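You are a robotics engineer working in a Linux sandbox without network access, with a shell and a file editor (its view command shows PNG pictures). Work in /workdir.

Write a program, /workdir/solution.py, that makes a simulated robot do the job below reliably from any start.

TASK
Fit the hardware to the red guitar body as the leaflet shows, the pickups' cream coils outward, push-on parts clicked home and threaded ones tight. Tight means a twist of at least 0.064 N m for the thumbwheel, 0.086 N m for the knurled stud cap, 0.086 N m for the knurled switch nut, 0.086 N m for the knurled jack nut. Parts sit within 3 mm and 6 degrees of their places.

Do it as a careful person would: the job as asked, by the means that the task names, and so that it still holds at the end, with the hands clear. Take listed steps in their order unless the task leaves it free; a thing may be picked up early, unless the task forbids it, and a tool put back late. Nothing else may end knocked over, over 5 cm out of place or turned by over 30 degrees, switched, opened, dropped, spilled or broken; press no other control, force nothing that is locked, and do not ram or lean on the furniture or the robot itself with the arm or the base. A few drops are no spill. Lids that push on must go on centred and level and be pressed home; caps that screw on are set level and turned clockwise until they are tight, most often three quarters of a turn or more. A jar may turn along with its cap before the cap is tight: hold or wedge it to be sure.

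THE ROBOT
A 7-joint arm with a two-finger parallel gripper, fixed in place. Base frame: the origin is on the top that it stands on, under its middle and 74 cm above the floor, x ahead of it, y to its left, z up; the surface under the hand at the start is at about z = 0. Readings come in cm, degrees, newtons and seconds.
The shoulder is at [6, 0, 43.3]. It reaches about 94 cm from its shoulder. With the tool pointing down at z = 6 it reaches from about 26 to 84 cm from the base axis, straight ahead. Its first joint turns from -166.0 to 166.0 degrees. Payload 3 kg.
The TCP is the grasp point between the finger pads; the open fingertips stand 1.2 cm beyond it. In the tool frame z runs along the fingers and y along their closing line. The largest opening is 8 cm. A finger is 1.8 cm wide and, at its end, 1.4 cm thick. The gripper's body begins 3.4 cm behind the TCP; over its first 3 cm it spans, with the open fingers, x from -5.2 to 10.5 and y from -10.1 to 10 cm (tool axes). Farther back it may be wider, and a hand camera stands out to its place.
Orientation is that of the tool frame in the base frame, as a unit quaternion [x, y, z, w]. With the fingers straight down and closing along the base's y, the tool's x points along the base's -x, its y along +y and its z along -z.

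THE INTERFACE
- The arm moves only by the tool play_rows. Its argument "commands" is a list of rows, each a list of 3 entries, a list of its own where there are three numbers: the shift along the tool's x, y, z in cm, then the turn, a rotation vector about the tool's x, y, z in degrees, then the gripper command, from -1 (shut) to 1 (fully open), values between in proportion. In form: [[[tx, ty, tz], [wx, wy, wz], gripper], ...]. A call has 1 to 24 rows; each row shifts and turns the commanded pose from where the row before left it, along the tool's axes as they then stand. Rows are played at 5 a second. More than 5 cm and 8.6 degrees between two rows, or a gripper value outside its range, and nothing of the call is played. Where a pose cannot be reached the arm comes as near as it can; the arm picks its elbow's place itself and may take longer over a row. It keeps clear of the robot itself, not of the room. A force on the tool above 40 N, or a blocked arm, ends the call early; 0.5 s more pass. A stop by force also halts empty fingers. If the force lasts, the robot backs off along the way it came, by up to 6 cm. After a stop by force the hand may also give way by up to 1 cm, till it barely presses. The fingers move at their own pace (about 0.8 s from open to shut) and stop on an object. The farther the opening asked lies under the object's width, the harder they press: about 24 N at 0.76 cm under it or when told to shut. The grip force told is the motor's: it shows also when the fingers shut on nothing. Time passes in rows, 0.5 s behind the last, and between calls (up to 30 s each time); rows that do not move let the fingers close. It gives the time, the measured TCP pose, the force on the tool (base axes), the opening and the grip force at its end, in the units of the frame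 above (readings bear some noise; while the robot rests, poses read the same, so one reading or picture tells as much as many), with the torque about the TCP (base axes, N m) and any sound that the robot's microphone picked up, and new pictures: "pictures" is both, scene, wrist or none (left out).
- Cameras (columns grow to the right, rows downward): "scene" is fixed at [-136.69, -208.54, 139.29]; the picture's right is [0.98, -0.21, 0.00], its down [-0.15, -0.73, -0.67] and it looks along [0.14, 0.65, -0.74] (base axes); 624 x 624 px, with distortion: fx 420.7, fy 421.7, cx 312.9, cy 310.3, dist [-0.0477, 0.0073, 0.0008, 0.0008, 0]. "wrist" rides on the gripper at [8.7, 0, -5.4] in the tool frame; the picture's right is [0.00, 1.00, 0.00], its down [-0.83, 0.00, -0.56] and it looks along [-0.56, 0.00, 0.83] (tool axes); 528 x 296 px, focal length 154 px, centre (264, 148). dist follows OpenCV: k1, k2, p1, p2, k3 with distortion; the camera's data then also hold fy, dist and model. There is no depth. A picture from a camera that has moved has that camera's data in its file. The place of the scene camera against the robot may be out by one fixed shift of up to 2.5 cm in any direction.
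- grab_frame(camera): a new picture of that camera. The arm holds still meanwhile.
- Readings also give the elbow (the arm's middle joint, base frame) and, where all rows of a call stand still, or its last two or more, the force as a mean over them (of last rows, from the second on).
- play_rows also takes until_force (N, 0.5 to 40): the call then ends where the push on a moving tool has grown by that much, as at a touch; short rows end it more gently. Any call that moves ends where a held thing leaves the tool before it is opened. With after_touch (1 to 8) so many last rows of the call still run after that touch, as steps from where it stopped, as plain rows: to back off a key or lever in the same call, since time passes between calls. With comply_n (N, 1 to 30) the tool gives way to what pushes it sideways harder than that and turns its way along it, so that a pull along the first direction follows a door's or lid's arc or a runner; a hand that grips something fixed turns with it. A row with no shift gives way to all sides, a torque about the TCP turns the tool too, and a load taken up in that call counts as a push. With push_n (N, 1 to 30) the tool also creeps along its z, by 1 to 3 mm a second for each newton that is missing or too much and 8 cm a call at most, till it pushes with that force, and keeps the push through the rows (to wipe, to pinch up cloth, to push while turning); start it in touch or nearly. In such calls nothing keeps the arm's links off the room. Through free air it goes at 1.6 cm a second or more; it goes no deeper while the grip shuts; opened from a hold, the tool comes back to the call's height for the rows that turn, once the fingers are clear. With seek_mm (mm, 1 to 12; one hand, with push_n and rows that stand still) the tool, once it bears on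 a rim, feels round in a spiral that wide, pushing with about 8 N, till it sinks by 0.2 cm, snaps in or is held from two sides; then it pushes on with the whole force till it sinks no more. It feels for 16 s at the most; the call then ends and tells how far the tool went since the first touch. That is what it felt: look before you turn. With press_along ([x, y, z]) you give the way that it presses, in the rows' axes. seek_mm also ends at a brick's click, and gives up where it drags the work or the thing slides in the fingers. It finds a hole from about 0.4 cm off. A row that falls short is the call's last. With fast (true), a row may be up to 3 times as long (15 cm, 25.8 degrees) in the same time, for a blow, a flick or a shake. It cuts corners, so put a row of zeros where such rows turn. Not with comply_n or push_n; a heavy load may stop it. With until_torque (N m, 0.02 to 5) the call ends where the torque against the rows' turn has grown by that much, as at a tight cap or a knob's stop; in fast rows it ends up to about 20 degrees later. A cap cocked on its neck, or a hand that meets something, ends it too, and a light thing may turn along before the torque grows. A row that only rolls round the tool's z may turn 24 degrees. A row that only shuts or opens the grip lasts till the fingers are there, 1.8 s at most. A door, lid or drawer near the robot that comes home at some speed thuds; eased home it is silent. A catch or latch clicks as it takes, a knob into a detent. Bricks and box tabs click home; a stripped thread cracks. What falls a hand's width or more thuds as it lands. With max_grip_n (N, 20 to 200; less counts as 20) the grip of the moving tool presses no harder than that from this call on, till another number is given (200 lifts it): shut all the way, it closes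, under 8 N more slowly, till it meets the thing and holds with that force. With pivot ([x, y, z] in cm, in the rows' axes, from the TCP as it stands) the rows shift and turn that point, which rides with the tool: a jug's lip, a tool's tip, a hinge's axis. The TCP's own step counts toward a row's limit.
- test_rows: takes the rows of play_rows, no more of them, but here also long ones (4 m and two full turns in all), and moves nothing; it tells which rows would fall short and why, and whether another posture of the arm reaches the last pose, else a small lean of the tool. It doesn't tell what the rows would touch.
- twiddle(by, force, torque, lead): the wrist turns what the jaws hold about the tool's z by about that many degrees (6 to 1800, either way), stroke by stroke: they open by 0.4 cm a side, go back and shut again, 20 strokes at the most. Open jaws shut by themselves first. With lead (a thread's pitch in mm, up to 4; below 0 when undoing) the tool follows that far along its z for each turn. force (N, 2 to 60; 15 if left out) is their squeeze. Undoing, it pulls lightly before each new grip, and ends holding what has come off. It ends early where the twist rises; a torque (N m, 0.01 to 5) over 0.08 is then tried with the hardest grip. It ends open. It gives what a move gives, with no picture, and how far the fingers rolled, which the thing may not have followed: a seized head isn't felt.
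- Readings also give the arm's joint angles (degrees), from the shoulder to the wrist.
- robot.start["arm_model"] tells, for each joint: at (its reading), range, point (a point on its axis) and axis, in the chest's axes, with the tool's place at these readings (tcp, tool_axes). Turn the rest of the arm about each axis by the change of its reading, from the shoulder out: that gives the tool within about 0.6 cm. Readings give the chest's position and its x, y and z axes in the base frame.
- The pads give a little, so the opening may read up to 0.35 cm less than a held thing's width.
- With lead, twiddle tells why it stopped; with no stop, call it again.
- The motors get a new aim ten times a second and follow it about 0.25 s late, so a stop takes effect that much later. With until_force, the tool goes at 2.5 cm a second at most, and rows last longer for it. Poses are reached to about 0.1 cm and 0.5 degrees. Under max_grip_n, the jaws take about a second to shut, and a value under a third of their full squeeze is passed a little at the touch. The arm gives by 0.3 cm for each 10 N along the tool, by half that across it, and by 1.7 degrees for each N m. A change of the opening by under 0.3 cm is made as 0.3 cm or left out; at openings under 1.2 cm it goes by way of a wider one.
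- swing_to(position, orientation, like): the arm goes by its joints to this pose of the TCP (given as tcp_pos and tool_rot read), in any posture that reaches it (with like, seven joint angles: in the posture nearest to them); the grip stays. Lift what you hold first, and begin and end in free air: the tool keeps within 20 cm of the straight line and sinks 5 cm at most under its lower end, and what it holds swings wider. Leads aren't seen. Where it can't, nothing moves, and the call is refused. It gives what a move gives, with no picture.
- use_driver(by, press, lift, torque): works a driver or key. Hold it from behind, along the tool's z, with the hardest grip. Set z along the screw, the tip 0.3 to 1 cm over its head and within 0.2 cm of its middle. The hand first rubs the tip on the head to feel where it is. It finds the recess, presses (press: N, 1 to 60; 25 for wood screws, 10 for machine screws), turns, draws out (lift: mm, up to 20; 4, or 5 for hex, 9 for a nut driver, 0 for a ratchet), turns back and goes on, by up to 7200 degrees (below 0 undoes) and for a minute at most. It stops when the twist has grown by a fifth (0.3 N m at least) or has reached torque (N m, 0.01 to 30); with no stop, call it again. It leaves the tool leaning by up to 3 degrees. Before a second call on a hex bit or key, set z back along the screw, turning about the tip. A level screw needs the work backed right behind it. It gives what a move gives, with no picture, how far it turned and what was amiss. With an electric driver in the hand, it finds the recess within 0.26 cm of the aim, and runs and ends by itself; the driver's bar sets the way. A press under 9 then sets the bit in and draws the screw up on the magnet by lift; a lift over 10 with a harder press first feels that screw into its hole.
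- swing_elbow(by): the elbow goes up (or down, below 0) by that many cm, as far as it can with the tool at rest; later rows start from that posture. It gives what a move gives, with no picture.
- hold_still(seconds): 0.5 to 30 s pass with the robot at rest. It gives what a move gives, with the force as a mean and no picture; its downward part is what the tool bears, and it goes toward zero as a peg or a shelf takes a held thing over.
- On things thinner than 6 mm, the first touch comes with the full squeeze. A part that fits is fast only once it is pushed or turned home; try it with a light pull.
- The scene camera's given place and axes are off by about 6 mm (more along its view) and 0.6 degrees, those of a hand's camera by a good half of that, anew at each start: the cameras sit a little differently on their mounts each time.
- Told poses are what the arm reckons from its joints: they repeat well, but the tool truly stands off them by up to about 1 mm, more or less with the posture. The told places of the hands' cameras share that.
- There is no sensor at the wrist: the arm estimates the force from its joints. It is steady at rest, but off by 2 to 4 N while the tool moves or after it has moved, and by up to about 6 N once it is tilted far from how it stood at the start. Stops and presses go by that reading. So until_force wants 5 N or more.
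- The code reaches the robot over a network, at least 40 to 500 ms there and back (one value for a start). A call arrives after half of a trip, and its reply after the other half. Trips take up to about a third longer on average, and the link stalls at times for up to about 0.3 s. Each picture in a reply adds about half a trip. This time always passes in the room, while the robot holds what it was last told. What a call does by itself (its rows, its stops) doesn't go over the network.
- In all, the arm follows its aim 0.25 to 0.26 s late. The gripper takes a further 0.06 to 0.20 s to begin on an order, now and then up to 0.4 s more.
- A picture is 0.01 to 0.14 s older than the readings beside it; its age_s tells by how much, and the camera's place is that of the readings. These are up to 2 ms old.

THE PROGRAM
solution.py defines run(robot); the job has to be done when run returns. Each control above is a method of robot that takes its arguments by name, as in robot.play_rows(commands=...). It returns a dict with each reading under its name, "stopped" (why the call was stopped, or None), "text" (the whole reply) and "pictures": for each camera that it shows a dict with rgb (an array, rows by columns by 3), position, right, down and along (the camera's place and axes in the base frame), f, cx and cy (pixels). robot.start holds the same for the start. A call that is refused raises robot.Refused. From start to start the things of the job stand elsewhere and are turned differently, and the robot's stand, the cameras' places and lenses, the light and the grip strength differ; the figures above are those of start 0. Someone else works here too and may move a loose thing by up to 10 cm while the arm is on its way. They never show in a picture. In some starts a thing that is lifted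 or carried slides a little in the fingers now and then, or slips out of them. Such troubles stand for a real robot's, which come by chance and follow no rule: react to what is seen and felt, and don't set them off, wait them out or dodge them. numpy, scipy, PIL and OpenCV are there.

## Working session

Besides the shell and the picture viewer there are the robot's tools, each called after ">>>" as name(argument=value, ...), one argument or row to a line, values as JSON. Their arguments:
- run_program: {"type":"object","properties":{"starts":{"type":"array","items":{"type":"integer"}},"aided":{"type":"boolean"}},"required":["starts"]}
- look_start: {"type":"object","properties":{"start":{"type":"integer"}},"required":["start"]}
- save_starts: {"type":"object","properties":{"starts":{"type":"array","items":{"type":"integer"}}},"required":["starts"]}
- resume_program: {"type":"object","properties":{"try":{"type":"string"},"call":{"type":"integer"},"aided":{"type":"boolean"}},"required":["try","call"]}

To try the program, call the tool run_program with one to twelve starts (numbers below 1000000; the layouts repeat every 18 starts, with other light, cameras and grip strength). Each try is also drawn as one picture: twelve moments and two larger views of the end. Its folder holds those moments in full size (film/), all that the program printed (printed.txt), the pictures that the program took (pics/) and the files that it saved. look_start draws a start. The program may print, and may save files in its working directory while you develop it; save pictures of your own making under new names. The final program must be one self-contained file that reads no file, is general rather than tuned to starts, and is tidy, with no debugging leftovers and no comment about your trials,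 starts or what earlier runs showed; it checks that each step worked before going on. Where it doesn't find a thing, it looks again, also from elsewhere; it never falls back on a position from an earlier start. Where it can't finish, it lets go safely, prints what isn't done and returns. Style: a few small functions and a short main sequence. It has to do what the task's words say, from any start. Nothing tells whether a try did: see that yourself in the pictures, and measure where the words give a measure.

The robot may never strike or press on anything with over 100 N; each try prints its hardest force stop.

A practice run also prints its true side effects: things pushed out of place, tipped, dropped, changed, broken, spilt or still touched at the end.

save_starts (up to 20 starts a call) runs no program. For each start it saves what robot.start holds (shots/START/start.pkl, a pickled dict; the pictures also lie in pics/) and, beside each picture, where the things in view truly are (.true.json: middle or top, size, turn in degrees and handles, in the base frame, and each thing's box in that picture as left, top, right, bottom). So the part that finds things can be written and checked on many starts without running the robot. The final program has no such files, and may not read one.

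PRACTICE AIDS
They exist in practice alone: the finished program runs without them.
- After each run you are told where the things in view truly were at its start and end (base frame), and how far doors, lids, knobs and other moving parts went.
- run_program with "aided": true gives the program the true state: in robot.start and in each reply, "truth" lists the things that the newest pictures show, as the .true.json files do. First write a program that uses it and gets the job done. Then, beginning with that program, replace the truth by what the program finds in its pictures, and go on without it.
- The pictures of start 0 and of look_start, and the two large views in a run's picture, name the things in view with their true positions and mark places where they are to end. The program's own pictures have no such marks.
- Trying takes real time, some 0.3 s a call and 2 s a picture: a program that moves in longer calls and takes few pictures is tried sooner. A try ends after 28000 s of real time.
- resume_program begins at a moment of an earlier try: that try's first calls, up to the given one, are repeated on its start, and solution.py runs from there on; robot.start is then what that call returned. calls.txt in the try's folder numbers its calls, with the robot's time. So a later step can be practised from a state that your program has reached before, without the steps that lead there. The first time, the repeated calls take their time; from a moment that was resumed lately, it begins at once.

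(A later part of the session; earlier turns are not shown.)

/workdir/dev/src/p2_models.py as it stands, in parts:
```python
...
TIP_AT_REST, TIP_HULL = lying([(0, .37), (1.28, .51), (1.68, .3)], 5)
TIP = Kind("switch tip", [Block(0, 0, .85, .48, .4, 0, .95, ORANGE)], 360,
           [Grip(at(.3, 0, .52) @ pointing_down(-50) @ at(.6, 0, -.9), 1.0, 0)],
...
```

```bash
cd /workdir/runs; for d in 035_* 038_*; do echo "${d} $(awk '/^==== step 12 /,/^==== step 13 /' $d/dbg.txt | grep "^touch\|^sought\|^pressed\|^click\|^TROUBLE" | sed 's/switch tip//; s/True False//' | tr -s ' ' | tr '\n' ';' | cut -c1-300)"; done; for d in 038_*; do echo $d;  awk '/^==== step 16 /,/^end/' $d/dbg.txt | grep "^touch\|^sought\|^pressed\|^click\|^TROUBLE" | sed 's/knob//' | tr -s ' ' | tr '\n' ';' | sed 's/;touch/\ntouch/g'; echo; done
```

```text
035_start1 touch [0.08 0.03 0.14];pressed 0 [ 0.06 0.03 -0.13];click touch [0.01 0.02 0.58];click 14.0 1 [ 0.05 -0.04 0.13];
035_start10 touch [0.03 0.01 0.47];sought [ 0.05 0.13 -0.37];
035_start11 touch [0.01 0.06 0.13];pressed 1 [-0.01 0.07 -0.52];
035_start12 touch [-0. -0.03 0.41];sought [ 0.11 0.27 -0.37];pressed 1 [ 0.14 0.22 -0.68];
035_start13 touch [0.02 0.05 0.17];pressed 0 [ 0.01 0.03 -0.34];click touch [ 0. -0.02 0.17];click 14.0 1 [ 0.11 -0.08 -0.06];
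035_start15 touch [-0.04 -0.05 0.28];sought [-0.11 0.07 -0.17];pressed 1 [-0.05 0.03 -0.68];
035_start17 touch [0.03 0.03 0.17];pressed 1 [ 0.01 0.02 -0.59];
035_start2 touch [0.04 0.01 0.34];sought [ 0.14 -0.04 -0.46];
035_start4 touch [ 0.08 -0.04 0.12];pressed 0 [ 0.19 -0.23 -0.96];click touch [-0.04 -0. 0.03];click 14.0 0 [-0.01 0.06 -0.84];click 22.0 0 [-0.01 0.06 -0.84];click 30.0 0 [-0.01 0.06 -0.84];
035_start5 touch [-0.03 0.01 0.39];sought [ 0.11 -0.04 -0.53];
035_start6 
035_start8 touch [0.06 0.04 0.57];sought [ 0.04 -0. -0.08];
038_start1 touch [0.03 0.09 0.22];pressed 0 [ 0.05 0.04 -0.12];click touch [0. 0.03 0.58];click 14.0 1 [ 0.07 -0.07 0.01];
038_start10 touch [ 0.08 -0.03 0.3 ];sought [-0.08 0.05 -0.14];pressed 1 [-0.08 0.06 -0.62];click touch [-0.04 -0.02 0.03];click 14.0 1 [ 0.03 0.01 -0.03];
038_start11 touch [ 0.02 -0.01 0.29];sought [-0.13 0.23 -0.09];pressed 0 [-0.11 0.23 -0.19];click touch [-0.01 -0.02 0.52];click 14.0 1 [ 0.02 -0.02 -0.05];
038_start12 touch [ 0. -0.04 0.25];pressed 0 [ 0.03 -0.04 0.04];click touch [-0. 0.01 -0.42];TROUBLE the does not click home;touch [-0.03 -0. 0.24];pressed 1 [ 0.01 0.03 -0.59];click touch [ 0. -0.01 -0.06];click 14.0 1 [ 0.04 -0. -0.11];
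038_start4 touch [-0. -0.01 0.18];pressed 1 [ 0.01 0.03 -0.52];click touch [-0. 0.07 0.05];click 14.0 1 [ 0.02 -0.01 -0.02];
038_start6 
038_start1
touch cream True False [-0. 0.04 0.72];sought [ 0.02 -0.05 -0.12];click touch [-0. -0.04 0.05];click 14.0 1 [-0.01 -0.04 0.04];TROUBLE the fingers closed on 0.0 cm instead of 2.4 cm
touch black True False [0.02 0.02 0.66];sought [ 0.01 -0.1 -0.18];click touch [-0.06 0.04 0.04];click 14.0 1 [-0.05 0.05 0.03]
touch cream True False [0.03 0.05 0.74];sought [-0.2 -0.19 -0.05];pressed 0 [-0.19 -0.19 -0.16];click touch [0.05 0.08 0.16];click 14.0 0 [0.03 0.08 0.13];click 22.0 1 [0.02 0.04 0.02]
touch black False False [0.04 0.02 0.18];pressed 0 [0.04 0.02 0.18];click touch [0.04 0.01 0.16];click 14.0 0 [0.03 0.01 0.13];click 22.0 1 [0.03 0.01 0.04];
038_start10
touch cream True False [-0.04 -0.02 0.63];sought [-0.08 -0.12 -0.08];pressed 1 [-0.11 -0.13 -0.25];click touch [-0.04 0.04 0.05];click 14.0 1 [-0.04 0.05 0.05]
touch black True False [-0.01 -0.02 0.73];sought [-0.05 -0.14 -0. ];pressed 1 [-0.03 -0.15 -0.12];click touch [0.02 0.01 0.07];click 14.0 1 [0.02 0.03 0.06]
touch cream True False [ 0.06 -0. 0.75];sought [-0.17 -0.22 -0.17];click touch [0.04 0.05 0.06];click 14.0 1 [0.04 0.06 0.05]
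touch black True False [-0. -0.01 0.04];pressed 0 [-0.01 0. -0.05];click touch [-0. 0.01 0.18];click 14.0 1 [0.03 0.02 0.05];
038_start11
touch cream True False [-0. -0.01 0.61];sought [-0.01 -0.08 -0.15];click touch [-0. -0.01 0.04];click 14.0 1 [ 0.01 -0.02 0.04]
touch black True False [ 0.01 -0.04 0.61];sought [ 0.02 -0.08 -0.13];click touch [0. 0.04 0.03];click 14.0 1 [-0.01 0.05 0.03]
touch cream True False [-0.03 -0.04 0.67];sought [ 0.01 -0.02 0. ];pressed 0 [ 0.02 -0.02 -0.03];click touch [0.04 0.01 0.06];click 14.0 1 [0.05 0.03 0.02];TROUBLE the arm was stopped (the force on the tool passed its limit at 40 N (the readings are from after the stop); the commanded pose is now the measured one)
touch black True False [ 0. 0.05 -0.01];pressed 0 [ 0.01 0.03 -0.03];click touch [-0.08 -0. 0.16];click 14.0 0 [-0.06 0.02 0.13];click 22.0 1 [-0.07 0.02 0.03];
038_start12
touch cream True False [-0.03 0.03 0.71];sought [-0.08 -0.06 0.02];pressed 1 [-0.11 -0.11 -0.23];click touch [0.01 0.02 0. ];click 14.0 1 [ 0. 0.05 -0.01]
touch black True False [ 0.01 -0.02 0.68];sought [-0.05 -0.14 -0.02];pressed 1 [-0.03 -0.14 -0.16];click touch [-0.03 0.02 0. ];click 14.0 1 [-0.02 0.04 -0.01]
touch cream True False [ 0.03 -0.02 0.02];pressed 1 [-0.01 -0.04 -0.1 ];click touch [ 0.12 0.01 -0.01];click 14.0 1 [ 0.12 0.03 -0.02]
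touch black True False [0.02 0.03 0.01];pressed 1 [ 0.04 0.04 -0.13];click touch [ 0.07 -0.1 -0.01];click 14.0 1 [ 0.07 -0.09 -0.02];
038_start4
touch cream True False [ 0.08 -0.03 0.73];sought [-0.05 -0.04 0.02];pressed 1 [-0.05 -0.08 -0.19];click touch [-0.04 0.06 0.07];click 14.0 1 [-0.04 0.05 0.06]
touch black True False [-0.01 0.08 0.75];sought [-0.06 -0.09 -0.01];pressed 1 [-0.04 -0.09 -0.14];click touch [ 0.01 -0.03 0.07];click 14.0 1 [ 0.01 -0.02 0.07]
touch cream True False [0.07 0.06 0. ];pressed 1 [ 0.06 0.03 -0.15];click touch [-0.02 0.01 0.06];click 14.0 1 [-0.02 0.02 0.05]
touch black True False [-0. 0.01 0.59];sought [ 0.07 0.01 -0.21];click touch [0.01 0.04 0.09];click 14.0 1 [0.01 0.05 0.09];
038_start6
```

```bash
cd /workdir/runs; awk '/^==== step 12 /,/^==== step 13 /' 038_start12/dbg.txt | grep -v "^  \. [0-9]" | cut -c1-200 | grep -v "^found [cbj]" | tr '\n' ';' | sed 's/;  \. pic/ pic/g' | tr ';' '\n'
```

```text
==== step 12 switch tip call 679 real 1662 pic 87
again switch tip 1 1.43 support 0.63 moved [-0.05  0.03  0.  ] | off [ 0.15 -0.05] foot 0.20 yaw 158.7 tilt 85
ends [(22387, 129), (27700, -49)] 135 | off [ 0.15 -0.08] foot 0.20 yaw 158.7 tilt 85
plan switch tip 0 5.0 False [ 14.85 -26.88   1.29] [ 0. -0. -1.] 2.06 pic 88
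again switch tip 1 1.42 support 0.63 moved [-0.01  0.02  0.  ] | off [ 0.14 -0.07] foot 0.20 yaw 157.1 tilt 85
ends [(24662, 129), (32886, -50)] 129 | off [ 0.16 -0.08] foot 0.20 yaw 158.7 tilt 85
plan switch tip True 5.0 False [ 14.85 -26.88   1.29] [ 0. -0. -1.] 2.06 pic 89
held 1 [0.   0.01 0.  ] [ 0.   -0.    0.01] support 0.28 | off [0.15 0.02] foot 0.10 yaw 166.0 tilt 85 pic 90
again switch tip 1 1.43 support 0.72 moved [0.05 0.03 0.  ] | off [ 0.06 -0.02] foot 0.20 yaw 159.6 tilt 85
ends [(18394, -90), (22785, 88)] -90 | off [ 0.04 -0.03] foot 0.20 yaw 159.1 tilt 85
plan switch tip 0 4.8 True [ 19.04 -37.64   1.56] [-0.    0.77 -0.64] 2.1 pic 91
again switch tip 1 1.29 support 0.65 moved [ 0.02 -0.01  0.  ] | off [ 0.05 -0.04] foot 0.20 yaw 157.8 tilt 85
ends [(34140, -92), (41732, 87)] -90 | off [ 0.03 -0.03] foot 0.20 yaw 157.5 tilt 85
plan switch tip True 4.8 True [ 19.04 -37.64   1.56] [-0.    0.77 -0.64] 2.1 pic 92
held 1 [-0.02  0.02  0.  ] [ 0.13  0.   -0.11] support 0.23 | off [ 0.15 -0.15] foot 0.00 yaw 137.1 tilt 85 pic 93
held 3 [-0.01 -0.   -0.09] [-0.   -0.77 -0.01] support 0.33 | off [-0.09  0.17] foot 0.92 yaw 95.2 tilt 5
body [ 0.15 -0.  ] 0.02 [0.02 0.02 0.27] support 0.58
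touch switch tip True False [ 0.   -0.04  0.25]
pressed 0 [ 0.03 -0.04  0.04]
click touch [-0.    0.01 -0.42]
TROUBLE the switch tip does not click home
==== step 12 switch tip call 736 real 1762 pic 94
body [-0.01  0.02] 0.03 [-0.02 -0.02  0.05] support 0.59
seated switch tip [ 0.17 -0.18 -0.05] 0.1 support 0.24 like 0.01 | off [ 3.94 -2.1 ] foot 2.35 yaw -77.7 tilt 85 pic 95 pic 96 pic 97 pic 98 pic 99 pic 100 pic 101 pic 102 pic 103 pic 104 pic 105 pic 106 pic 107 pic 108 pic 109 pic 110 pic 111

found switch tip [37.07 -1.05  4.2 ] 0.71  
survey [0.38 0.01 0.32 0.08 0.28 0.57] 17 8 body [32.15 12.39] -93.8 boards [array([ 43.68, -23.5 ]), array([37.84, 48.94])] pic 112 pic 113 pic 114 pic 115 pic 116
again switch tip 5 1.3 support 0.35 moved [ 0.1 -0.   0. ] | off [-0.03  0.04] foot 0.30 yaw 170.1 tilt 85
aslant 1.31 support 0.37 [37.22 -1.05  4.13] [-0.08  0.    1.  ] | off [-0.02  0.06] foot 0.23 yaw 170.1 tilt 85
ends [(118955, 154), (108275, -25)] 150 | off [-0.04  0.03] foot 0.30 yaw 169.8 tilt 85 pic 117
again switch tip 1 1.31 support 0.47 moved [ 0.05 -0.02  0.  ] 
ends [(20863, 154), (20020, -26)] 154 
plan switch tip 0 4.8 False [37.19 -1.11  5.5 ] [-0.  0. -1.] 2.06 pic 118
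again switch tip 1 1.08 support 0.42 moved [ 0.47 -0.2   0.  ] 
ends [(34154, 155), (36384, -23)] 154 
plan switch tip True 4.8 False [37.19 -1.11  5.5 ] [-0.  0. -1.] 2.06 pic 119
held 1 [ 0.07 -0.02  0.  ] [-0.   -0.    0.05] support 0.19  pic 120 pic 121 pic 122 pic 123 pic 124
again switch tip 5 1.39 support 0.62 moved [-0.01  0.06  0.  ] | off [ 0.01 -0.01] foot 0.20 yaw -26.0 tilt 85
aslant 1.39 support 0.63 [ 28.02 -33.89   0.  ] [-0.02 -0.04  1.  ] | off [ 0.01 -0.01] foot 0.20 yaw -26.3 tilt 85
ends [(131870, 121), (170387, -59)] -60 | off [-0.02 -0.01] foot 0.20 yaw -27.3 tilt 85 pic 125
again switch tip 1 1.26 support 0.61 moved [ 0.02 -0.01  0.  ] | off [-0.01 -0.01] foot 0.20 yaw -26.2 tilt 85
ends [(19594, 121), (22676, -57)] 121 | off [-0.05  0.  ] foot 0.20 yaw -27.3 tilt 85
plan switch tip 0 4.6 False [ 27.95 -33.9    1.29] [-0.  0. -1.] 2.06 pic 126
again switch tip 1 1.14 support 0.54 moved [ 0.06 -0.05  0.  ] | off [ 0.01 -0.05] foot 0.20 yaw -22.8 tilt 85
ends [(34710, 120), (39678, -57)] 121 | off [-0.03 -0.05] foot 0.20 yaw -27.9 tilt 85
plan switch tip True 4.6 False [ 27.95 -33.9    1.29] [-0.  0. -1.] 2.06 pic 127
held 1 [ 0.17 -0.01  0.  ] [0.   0.   0.06] support 0.33 | off [ 0.12 -0.05] foot 0.10 yaw -13.4 tilt 85 pic 128 pic 129 pic 130 pic 131 pic 132
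again switch tip 5 1.36 support 0.59 moved [-0.08  0.05  0.  ] | off [0.02 0.03] foot 0.20 yaw -21.2 tilt 85
aslant 1.38 support 0.58 [ 27.93 -33.99  -0.02] [-0.02  0.04  1.  ] | off [0.03 0.03] foot 0.18 yaw -22.0 tilt 85
ends [(130239, -63), (169178, 116)] -60 | off [-0.01  0.02] foot 0.20 yaw -21.3 tilt 85 pic 133
again switch tip 1 1.34 support 0.67 moved [0.11 0.04 0.  ] | off [0.1  0.05] foot 0.20 yaw -22.9 tilt 85
ends [(22220, -64), (25903, 114)] -63 | off [0.06 0.08] foot 0.20 yaw -22.3 tilt 85
plan switch tip 0 4.7 True [ 28.22 -34.47   1.56] [-0.33  0.69 -0.64] 2.1 pic 134
again switch tip 1 1.41 support 0.67 moved [ 0.05 -0.01  0.  ] | off [0.11 0.07] foot 0.20 yaw -22.4 tilt 85
ends [(29798, -64), (40278, 114)] -64 | off [0.09 0.06] foot 0.20 yaw -22.0 tilt 85
plan switch tip True 4.7 True [ 28.22 -34.47   1.56] [-0.33  0.69 -0.64] 2.1 pic 135
held 1 [-0.09  0.    0.  ] [ 0.03  0.   -0.03] support 0.24 | off [ 0.18 -0.01] foot -0.00 yaw -49.6 tilt 85 pic 136
held 3 [ 0.    0.   -0.04] [0.02 0.18 0.03] support 0.32 | off [-0.03  0.17] foot 0.88 yaw -82.6 tilt 6
body [0.09 0.08] 0.0 [0.02 0.01 0.04] support 0.61
touch switch tip True False [-0.03 -0.    0.24]
pressed 1 [ 0.01  0.03 -0.59]
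click touch [ 0.   -0.01 -0.06]
click 14.0 1 [ 0.04 -0.   -0.11] pic 137
body [0.   0.01] 0.02 [-0.02 -0.04 -0.  ] support 0.57
seated switch tip [-0.01  0.03 -0.15] 0.1 support 0.41 like 0.47 | off [-0.01  0.08] foot 0.85 yaw 51.3 tilt 1
check True
==== step 13 jack plate call 946 real 2052
```

```bash
cd /workdir/dev; wc -l src/*; cat src/p5_arm.py src/p6_planner.py
```

```text
   71 src/dev_hooks.py
  156 src/p1_geometry.py
  156 src/p2_models.py
  263 src/p3_vision.py
  153 src/p4_scene.py
  180 src/p5_arm.py
  209 src/p6_planner.py
  377 src/p7_job.py
 1565 total


# ---------------------------------------------------------------- the arm

SHOULDER = np.array([6, 0, 43.3])
UPPER_ARM, FOREARM, WRIST = at(8.25, 0, 31.6), at(-8.25, 0, 38.4), at(-8.8, 0, 20.7)
JOINT_RANGES = np.array([(-164, 164), (-99, 99), (-164, 164), (6, 174), (-164, 164), (-33, 179), (-209, 119)])
ROLL = np.eye(7)[6]
LIGHT_GRIP, FIRM_GRIP, FULL_GRIP = 20, 34, 200


def links(joints):
    """Poses of the elbow, the wrist and the tool at these joint angles."""
    q = np.transpose(joints)
    elbow = at(*SHOULDER) @ turn(Z, q[0]) @ turn(Y, q[1]) @ turn(Z, q[2]) @ UPPER_ARM
    wrist = elbow @ turn(Y, q[3]) @ FOREARM @ turn(Z, q[4]) @ turn(Y, q[5])
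    return elbow, wrist, wrist @ WRIST @ turn(Z, q[6])


def from_axis(points):
    """Distance from the axis of the robot's column."""
    return norm(points[..., :2] - SHOULDER[:2], axis=-1)


@np.errstate(invalid="ignore")
def postures(tool):
    """Joint angles that put the tool at this pose, and how much each posture strains the arm."""
    q7, wrist_side, shoulder_side = lattice(np.arange(-204., 116, 2), (1, -1), (1, -1)).reshape(-1, 3).T
    wrist = tool @ turn(Z, -q7) @ inv(WRIST)
    shoulder = inv(wrist)[:, :3] @ (*SHOULDER, 1)
    upper, fore = UPPER_ARM[:3, 3], FOREARM[:3, 3]
    bend = np.arccos(((shoulder ** 2).sum(1) - upper @ upper - fore @ fore) / (2 * norm(upper) * norm(fore)))
    q4 = np.degrees(bend) + heading(upper[[2, 0]]) - heading(fore[[2, 0]])
    back = -turn(Y, -q4)[:, :3, :3] @ upper - fore
    q5 = wrap(90 + wrist_side * (np.degrees(np.arcsin(-shoulder[:, 1] / back[:, 0])) - 90))
    q6 = wrap(heading((back[:, 2], back[:, 0] * np.cos(np.radians(q5)))) - heading(shoulder.T[[2, 0]]) - 73) + 73
    axes = (wrist @ turn(Y, -q6) @ turn(Z, -q5) @ turn(Y, -q4)).T * shoulder_side
    q2 = shoulder_side * np.degrees(np.arccos(axes[2, 2] * shoulder_side))
    joints = np.c_[heading(axes[2]), q2, heading((-axes[0, 2], axes[1, 2])), q4, q5, q6, q7]
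    play = np.minimum(joints - JOINT_RANGES[:, 0], JOINT_RANGES[:, 1] - joints)
    room = from_axis(wrist[:, :3, 3])
    good = (play.min(1) > 2) & (room > 12.5) & (q2 > -30) & (np.abs(joints[:, 2]) < 100)
    joints, play, room = joints[good], play[good], room[good]
    return joints, ((15 / (play + 1)).sum(1) + np.abs(joints) @ (0, 0, .008, 0, .003, 0, 0) + .3 * np.maximum(18 - room, 0)
                    + .05 * np.maximum(55 - links(joints)[0][:, 2, 3], 0))


def nearest_posture(tool, like):
    """The posture for this pose that the arm would come to from `like` on a short straight move, if there is one."""
    joints, strain = postures(tool)
    change = np.abs(joints - like)
    cost = np.where(change.max(1) < 60, norm(change, axis=1) / 10 + strain, np.inf)
    return joints[cost.argmin()] if cost.min(initial=np.inf) < np.inf else None


class Arm:
    """The robot's controls, in terms of poses. `load` is the part in the fingers, with its pose in the tool frame."""

    def __init__(self, robot):
        self.robot, self.load, self.aim, self.clicks = robot, None, 8.0, 0
        self.call("hold_still", seconds=.5)

    def call(self, control, **arguments):
        try:
            reply = getattr(self.robot, control)(**arguments)
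        except self.robot.Refused as refusal:
            raise Refusal(f"the robot refused a move ({refusal})")
        self.pose = motion([*reply["tcp_pos"], *Rotation.from_quat(reply["tool_rot"]).as_rotvec(degrees=True)])
        self.joints, self.opening = np.array(reply["joint angles"]), reply["width"]
        self.stopped, self.text = reply["stopped"], reply["text"]
        self.clicks += "snap" in self.text or "click" in self.text
        if self.load and (self.opening < .4 or "left the tool" in self.text):
            name, self.load = self.load.kind.name, None
            raise Trouble(f"the {name} slipped out of the fingers")
        return reply

    def view(self):
        self.call("hold_still", seconds=.5)
        return View(self.robot.grab_frame(camera="wrist")["pictures"]["wrist"], self.pose, self.opening)

    def points(self):
        """Points on the hand and on what it holds, in the tool frame."""
        return np.vstack([PALM, fingers(self.opening)] + ([corners(self.load)] if self.load else []))

    def rows(self, poses):
        return [[step[:3, 3].tolist(), rotation_vector(step).tolist(), self.aim / 4 - 1]
                for step in inv(poses[:-1]) @ poses[1:]]

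    def feel(self, goal, force=6, step=.15):
        """Move straight to a pose, but stop at a touch."""
        step = max(step, norm(goal[:3, 3] - self.pose[:3, 3]) / 23)
        self.call("play_rows", commands=self.rows(between(self.pose, goal, step)), until_force=force)

    def move(self, goal, step=4.0):
        """Move straight to a pose through free air."""
        rows = self.rows(between(self.pose, goal, step))
        for first in range(0, len(rows), 24):
            self.call("play_rows", commands=rows[first:first + 24])
            if self.stopped:
                raise Trouble(f"the arm was stopped ({self.stopped})")
        if norm(goal[:3, 3] - self.pose[:3, 3]) > 1:
            raise Trouble("the arm fell short of its aim")

    def follow(self, poses):
        """Move by way of these poses, leaving out those that the hand is at."""
        for pose in poses:
            if np.abs((pose - self.pose) * (10, 10, 10, 1)).max() > .3:
                self.move(pose)

    def settle(self, goal):
        """Move to a pose, and make good what the arm misses it by."""
        for _ in range(3):
            if np.abs((goal - self.pose) * (6, 6, 6, 1)).max() > .04:
                self.move(goal, 1)

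    def reach(self, goal):
        """Move straight to a pose close to things, none of which should be touched."""
        for _ in range(2):
            self.feel(goal, 8, .4)
            if not self.stopped or norm(goal[:3, 3] - self.pose[:3, 3]) < .15:
                return
        raise Trouble("something is in the way of the fingers")

    def drag(self, poses):
        """Take something heavy along these poses, as far as it will go."""
        self.call("play_rows", commands=self.rows(poses)[:24])

    def rise(self, height):
        self.move(at(z=height) @ self.pose, 1.5)

    def swing_to(self, pose, joints):
        self.call("swing_to", position=pose[:3, 3].tolist(), like=joints.tolist(),
                  orientation=Rotation.from_matrix(pose[:3, :3]).as_quat().tolist())
        if self.stopped:
            raise Trouble(f"the arm was stopped ({self.stopped})")

    def swing(self, joints, halvings=4):
        """Go to a posture by the joints, in legs short enough to keep to the planned sweep, and for the robot to take."""
        for leg in np.linspace(self.joints, joints, 2 + int(np.abs(joints - self.joints)[:6].max() / 70))[1:]:
            try:
                self.swing_to(links(leg)[2], leg)
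            except Refusal:
                if not halvings:
                    raise
                for half in ((self.joints + leg) / 2, leg):
                    self.swing(half, halvings - 1)

    def stand(self, rows=3, **options):
        self.call("play_rows", commands=self.rows(np.array([self.pose] * (rows + 1))), **options)

    def open(self, width):
        self.load = None
        if width != self.aim:
            self.aim = min(width, 8.0)
            self.stand(max_grip_n=FULL_GRIP)

    def pinch(self, width, doubt, force=FULL_GRIP):
        """Shut the fingers on something that should be this wide; the pads give a little."""
        self.aim = 0.0
        self.stand(3 if force == FULL_GRIP else 6, max_grip_n=force)
        if abs(self.opening + .08 - width) > doubt:
            raise Trouble(f"the fingers closed on {self.opening:.1f} cm instead of {width:.1f} cm")

    def stroke(self, pose, joints, sweep, width, force):
        """Grip a part at this pose, turn it clockwise and let go. The last joint does it alone, so the hand stays on its axis."""
        opening = self.aim
        self.swing_to(pose, joints)
        self.pinch(width, .3, force)
        self.swing_to(pose @ turn(Z, sweep), joints + ROLL * sweep)
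        self.open(opening)

    def twist(self, pose, joints, sweep, torque):
        """Turn a part clockwise from this pose; tell whether its twist rose to the torque."""
        self.swing_to(pose, joints)
        self.call("twiddle", by=sweep, force=60, torque=torque, lead=.01)
        return "torque asked for" in self.text

    def press(self, force, rows=3, **options):
        """Push straight down."""
        self.stand(rows, push_n=force, press_along=(-self.pose[2, :3]).tolist(), **options)


# ---------------------------------------------------------------- planning

Way = namedtuple("Way", "cost contact hover joints opening")  # the hand comes from `hover` straight to `contact`
FINGER = ((1.2, .9, 1.35), (.6, .9, 1.35), (0, .95, 1.35), (-.5, 1, 1.75), (-1.5, 1.1, 2.35), (-2.4, 1.1, 2.75))
PALM = np.vstack([points.reshape(-1, 3) for points in (
    lattice((-1.8, 0, 1.8), np.linspace(-10.1, 10.1, 21), (-3.4,)),
    lattice((-2.1, 2.1), np.linspace(-10.1, 10.1, 11), (-4.5, -6.5, -9)),
    lattice((-5.3, -3.7), (-2, 0, 2), (-4.4, -7, -10)),
    lattice((4, 6, 8, 9.7), (-2, 0, 2), (-4.7,)),
    lattice((10.9,), (-2, 0, 2), (-6.5, -8.2, -10)),
    turn(Z, np.arange(0, 360, 30))[:, None, :3, :3] @ np.array([(4.5, 0, z) for z in (-11, -15, -20, -25)])[..., None])])
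HOVER = 7.3  # a part whose foot is this high clears everything on the body


def fingers(opening):
    """Points on the fingers, in the tool frame."""
    return np.array([(half * x, side * (opening / 2 + thick * y), z) for z, half, thick in FINGER for side in (-1, 1)
                     for x in (-1, -.5, 0, .5, 1) for y in (0, .33, .67, 1)])


def gap(scene, poses, points, but=None, steep=1.0):
    """The least distance from anything in the room that these points of the tool have at these poses."""
    cloud = np.vstack([apply(pose, points) for pose in poses])
    far = cloud[from_axis(cloud) > 55, :2]
    walls = -beside(scene.table, far).max() if scene.table and len(far) else 4
    return min(distance(scene.obstacles(but), cloud, steep).min(), cloud[:, 2].min() * steep, walls)


def way_to(scene, contact, width, but=None, rise=3.0, sweep=0, slanted=False, plays=(1.1, .7, .4)):
    """The way for the hand to come to a pose with its fingers around `width`, and to roll on by `sweep` there."""
    if contact[2, 2] > -.6 or gap(scene, [contact], PALM, but, 3) < .15:
        return None
    joints, strain = postures(contact)
    strain[joints[:, 6] + sweep > JOINT_RANGES[6, 1] - 3] = np.inf
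    if strain.min(initial=np.inf) == np.inf:
        return None
    for lift in ((0, 0, rise), contact[:3, 2] * rise / contact[2, 2])[:1 + slanted]:
        hover = at(*lift) @ contact
        poses = [*between(contact, hover, 1), *contact @ turn(Z, np.arange(0, sweep + 1, 10))]
        room = gap(scene, poses, PALM, but, 3)
        if room < .15 or nearest_posture(hover, joints[strain.argmin()]) is None:
            continue
        for play in plays:
            slack = gap(scene, poses, fingers(width + play), but, 6)
            if slack > (.1 if play < 1 else .17) and width + play <= 8:
                cost = strain.min() + .25 / min(slack, .6) + .7 / min(room, 2) + (1.5 if play == .4 else 0)
                return Way(cost, contact, hover, joints[strain.argmin()], width + play)
    return None


def best(ways):
    return min(filter(None, ways), key=lambda way: way.cost, default=None)


def way_to_take(scene, thing, grip, period):
    """The way to close the fingers on a part with this grip, at any of the turns that leave the part the same."""
    ways = []
    for contact in thing.pose @ spins(period) @ grip.pose @ at(y=grip.aside):
        way = way_to(scene, contact, grip.width + 2 * abs(grip.aside), thing, slanted=thing.pose[2, 3] != PEG_TOP)
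        if way and (not grip.aside or gap(scene, [contact], fingers(grip.width + abs(grip.aside)), thing, 6) > .05):
            ways.append(way)
    return best(ways)


def way_to_place(scene, kind, seat, grip):
    """The way to bring a part to its seat, or as near over it as the hand can come."""
    for drop in np.arange(0, kind.drop + .01, .1):
        foot = at(z=kind.rest + drop) @ scene.body.pose @ seat
        way = best(way_to(scene, foot @ spin @ kind.upend @ grip.pose, grip.width, rise=HOVER - foot[2, 3])
                   for spin in spins(15 if kind is TIP else kind.period))
        if way:
            return way._replace(cost=way.cost + 4 * drop)
    return None


def way_to_put_down(scene, thing, grip, next_grip):
    """The way to a free place on the table near a thing, where `next_grip` can take it up again."""
    xy = lattice(np.arange(-20., 80, 3), np.arange(-70., 70, 3)).reshape(-1, 2)
    room = np.min([beside(other, xy) - other.kind.height / 3 for other in scene.obstacles(thing)]
                  + [-beside(scene.table, xy) - 5], axis=0)
    merit = np.minimum(room - thing.kind.radius, 6) * 8 - norm(xy - thing.pose[:2, 3], axis=1) - np.abs(from_axis(xy) - 42)
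    lowest = apply(grip.pose, fingers(grip.width))[:, 2].min()
    for place in xy[np.argsort(-merit)[:12]]:
        ways = []
        for pose in at(*place) @ spins(30):
            down = way_to(scene, at(z=max(0, .05 - lowest)) @ pose @ grip.pose, grip.width, thing)
            up = way_to(scene, at(z=.6) @ pose @ next_grip.pose, next_grip.width, thing)
            ways += [down._replace(cost=down.cost + up.cost)] if down and up else []
        if ways:
            return best(ways)
    return None


Plan = namedtuple("Plan", "cost thing grip take place final")  # one that isn't final only moves the part to a better place


def plan_step(scene, things, seat):
    """Choose one of the parts, and a grip on it that serves both where it lies and at its seat."""
    kind, plan, placing = things[0].kind, Plan(np.inf, *[None] * 5), []
    for grip in sorted(kind.grips, key=lambda grip: grip.cost):
        place = grip.cost + 4.5 < plan.cost and way_to_place(scene, kind, seat, grip)
        for thing in things if place else ():
            placing.append((grip.cost + place.cost, grip))
            take = way_to_take(scene, thing, grip, kind.period)
            if take and grip.cost + take.cost + place.cost < plan.cost:
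                plan = Plan(grip.cost + take.cost + place.cost, thing, grip, take, place, True)
    if not placing:
        raise Trouble(f"the hand has no room at the seat of the {kind.name}")
    return plan if plan.final else plan_detour(scene, things, min(placing, key=lambda entry: entry[0])[1])


def plan_detour(scene, things, next_grip):
    """Plan to move one of the parts to a place where `next_grip` can take it."""
    plan = Plan(np.inf, *[None] * 5)
    for grip, thing in product(rough_grips(things[0].kind), things):
        take = grip.cost + 3 < plan.cost and way_to_take(scene, thing, grip, 360)
        if take and grip.cost + take.cost < plan.cost:
            plan = Plan(grip.cost + take.cost, thing, grip, take, None, False)
    place = plan.take and way_to_put_down(scene, plan.thing, plan.grip, next_grip)
    if not place:
        raise Trouble(f"the {things[0].kind.name} is out of reach")
    return plan._replace(place=place)


def place_for_body(scene):
    """A small turn and shift of the body that gives the hand room over the controls; None if it has room."""
    stand, rim = Thing(STAND, at()), raised(BODY.blocks[0].rim()[::2], 0)
    others = scene.boards + scene.loose + [stand] + ([Thing(LEAFLET_FOOT, scene.leaflet.pose @ at(y=7))] if scene.leaflet else [])
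    hands = [apply(CONTROLS @ at(x, 0, 1.7) @ spin @ pointing_down(), PALM) for x in (-6, 6) for spin in spins(180)]

    def room(body):
        return max(distance([stand], apply(body, hand), 9).min() for hand in hands)

    def merit(move):
        pose = scene.body.pose @ at(move[0], move[1], 0, move[2])
        free = min(distance(others, apply(each, rim), 9).min() for each in between(scene.body.pose, pose, 9)[1:])
        reach = from_axis(apply(pose, raised(np.array(SHAFTS), 0))).min()
        return min(room(pose), 1) * 3 + min(free - 1, 0) * 20 + min(reach, 16) - norm(move / (1, 1, 8)) / 4

    if room(scene.body.pose) > .15:
        return None
    moves = lattice(np.arange(-3, 3.1, 1), np.arange(-3.5, 3.6, .5), np.arange(-26, 27, 2)).reshape(-1, 3)
    x, y, yaw = max((move for move in moves if norm(move[:2]) < 3.8 and room(scene.body.pose @ at(*move[:2], 0, move[2])) > .3),
                    key=merit, default=(0, 0, 0))
    return scene.body.pose @ at(x, y, 0, yaw)


def vantage(scene, way):
    """Pose and posture a little back from a way's contact, from where the camera sees that place past the fingers."""
    for pose in (way.contact @ at(z=-6.5), at(z=3) @ way.hover):
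        joints = nearest_posture(pose, way.joints)
        if joints is not None and gap(scene, [pose], np.vstack([PALM, fingers(way.opening)])) > .8:
            return pose, joints
    return way.hover, way.joints


def side_views(scene, thing):
    """Poses from which the camera sees a thing from several sides, each as close as there is room for."""
    place, points = thing.pose[:3, 3], np.vstack([PALM, fingers(8)])
    outward = unit(np.r_[place[:2] - SHOULDER[:2], 0])
    for side in heading(outward) + np.arange(0, 360, 72):
        poses = (at(*place + outward * out, side) @ pointing_down(pitch) @ at(z=-back)
                 for back, out in ((7, 0), (10, 5), (13, 0), (16, 10), (16, -10)) for pitch in (0, -25))
        yield from islice((pose for pose in poses if gap(scene, [pose], points) > 1.5 and len(postures(pose)[0])), 1)


def viewpoint(azimuth, radius, height, pitch):
    """The tool's pose that puts the camera at this place around the robot's column."""
    return at(*SHOULDER[:2], 0, azimuth) @ at(radius, 0, height) @ pointing_down(pitch) @ at(-8.7, 0, 5.4)


def close_viewpoints(scene, shift):
    """Poses for closer views of the boards and of the far parts of the table, as far as there is room for them."""
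    spots = [(azimuth - shift, 58) for azimuth in range(90, -110, -25) if beside(scene.table, viewpoint(azimuth - shift, 58, 0, 0)[:2, 3]) < -10]
    spots += [(heading(board.pose[:2, 3] - SHOULDER[:2]) + shift / 3, min(from_axis(board.pose[:3, 3]), 64)) for board in scene.boards]
    for azimuth, radius in sorted(spots, reverse=True):
        poses = (viewpoint(azimuth, radius - back, height, -22) for back, height in ((0, 25), (7, 25), (5, 31)))
        yield from islice((pose for pose in poses if len(postures(pose)[0]) and gap(scene, [pose], PALM) > 3), 1)


def exits(scene, pose, height, points):
    """Short ways from a pose up to this height and away from what stands near, as lists of poses."""
    outward = unit(np.r_[pose[:2, 3] - SHOULDER[:2], 0])
    up = at(z=max(height - apply(pose, points)[:, 2].min(), 0))
    allowed = min(gap(scene, [pose], points, steep=3) - .1, .5)
    for pull in np.unique(np.clip(34 - from_axis(pose[:3, 3]), -np.array([0, 5, 10, 25]), (0, 5, 10, 25))):
        out = at(*outward * pull)
        for corner in (up @ pose, out @ pose):
            way = [pose, corner, up @ out @ pose]
            if gap(scene, way[-1:], points) > 1.2 and gap(scene, [*between(*way[:2], 1), *between(*way[1:], 1)], points, steep=3) > allowed:
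                yield abs(pull), way
                break


def route(scene, start, joints, goal, goal_joints, points):
    """Poses to pass before a swing, the posture that the swing ends in, and poses to pass after it."""
    for height in (8.5, 11, 15, 22, 30):
        pairs = product(exits(scene, start, height, points), exits(scene, goal, height, points))
        for (_, leave), (_, arrive) in sorted(pairs, key=lambda pair: pair[0][0] + pair[1][0]):
            first, last = nearest_posture(leave[-1], joints), nearest_posture(arrive[-1], goal_joints)
            if first is None and norm(leave[-1] - start) < 6:
                first = joints
            if first is not None and last is not None:
                _, wrists, tools = links(np.linspace(first, last, 3 + int(np.abs(last - first).max() / 4)))
                if gap(scene, tools, points) > 1.2 and from_axis(wrists[:, :3, 3]).min() > 12.3:
                    return leave[1:], last, arrive[1::-1]
    raise Trouble("the arm has no clear way")
```

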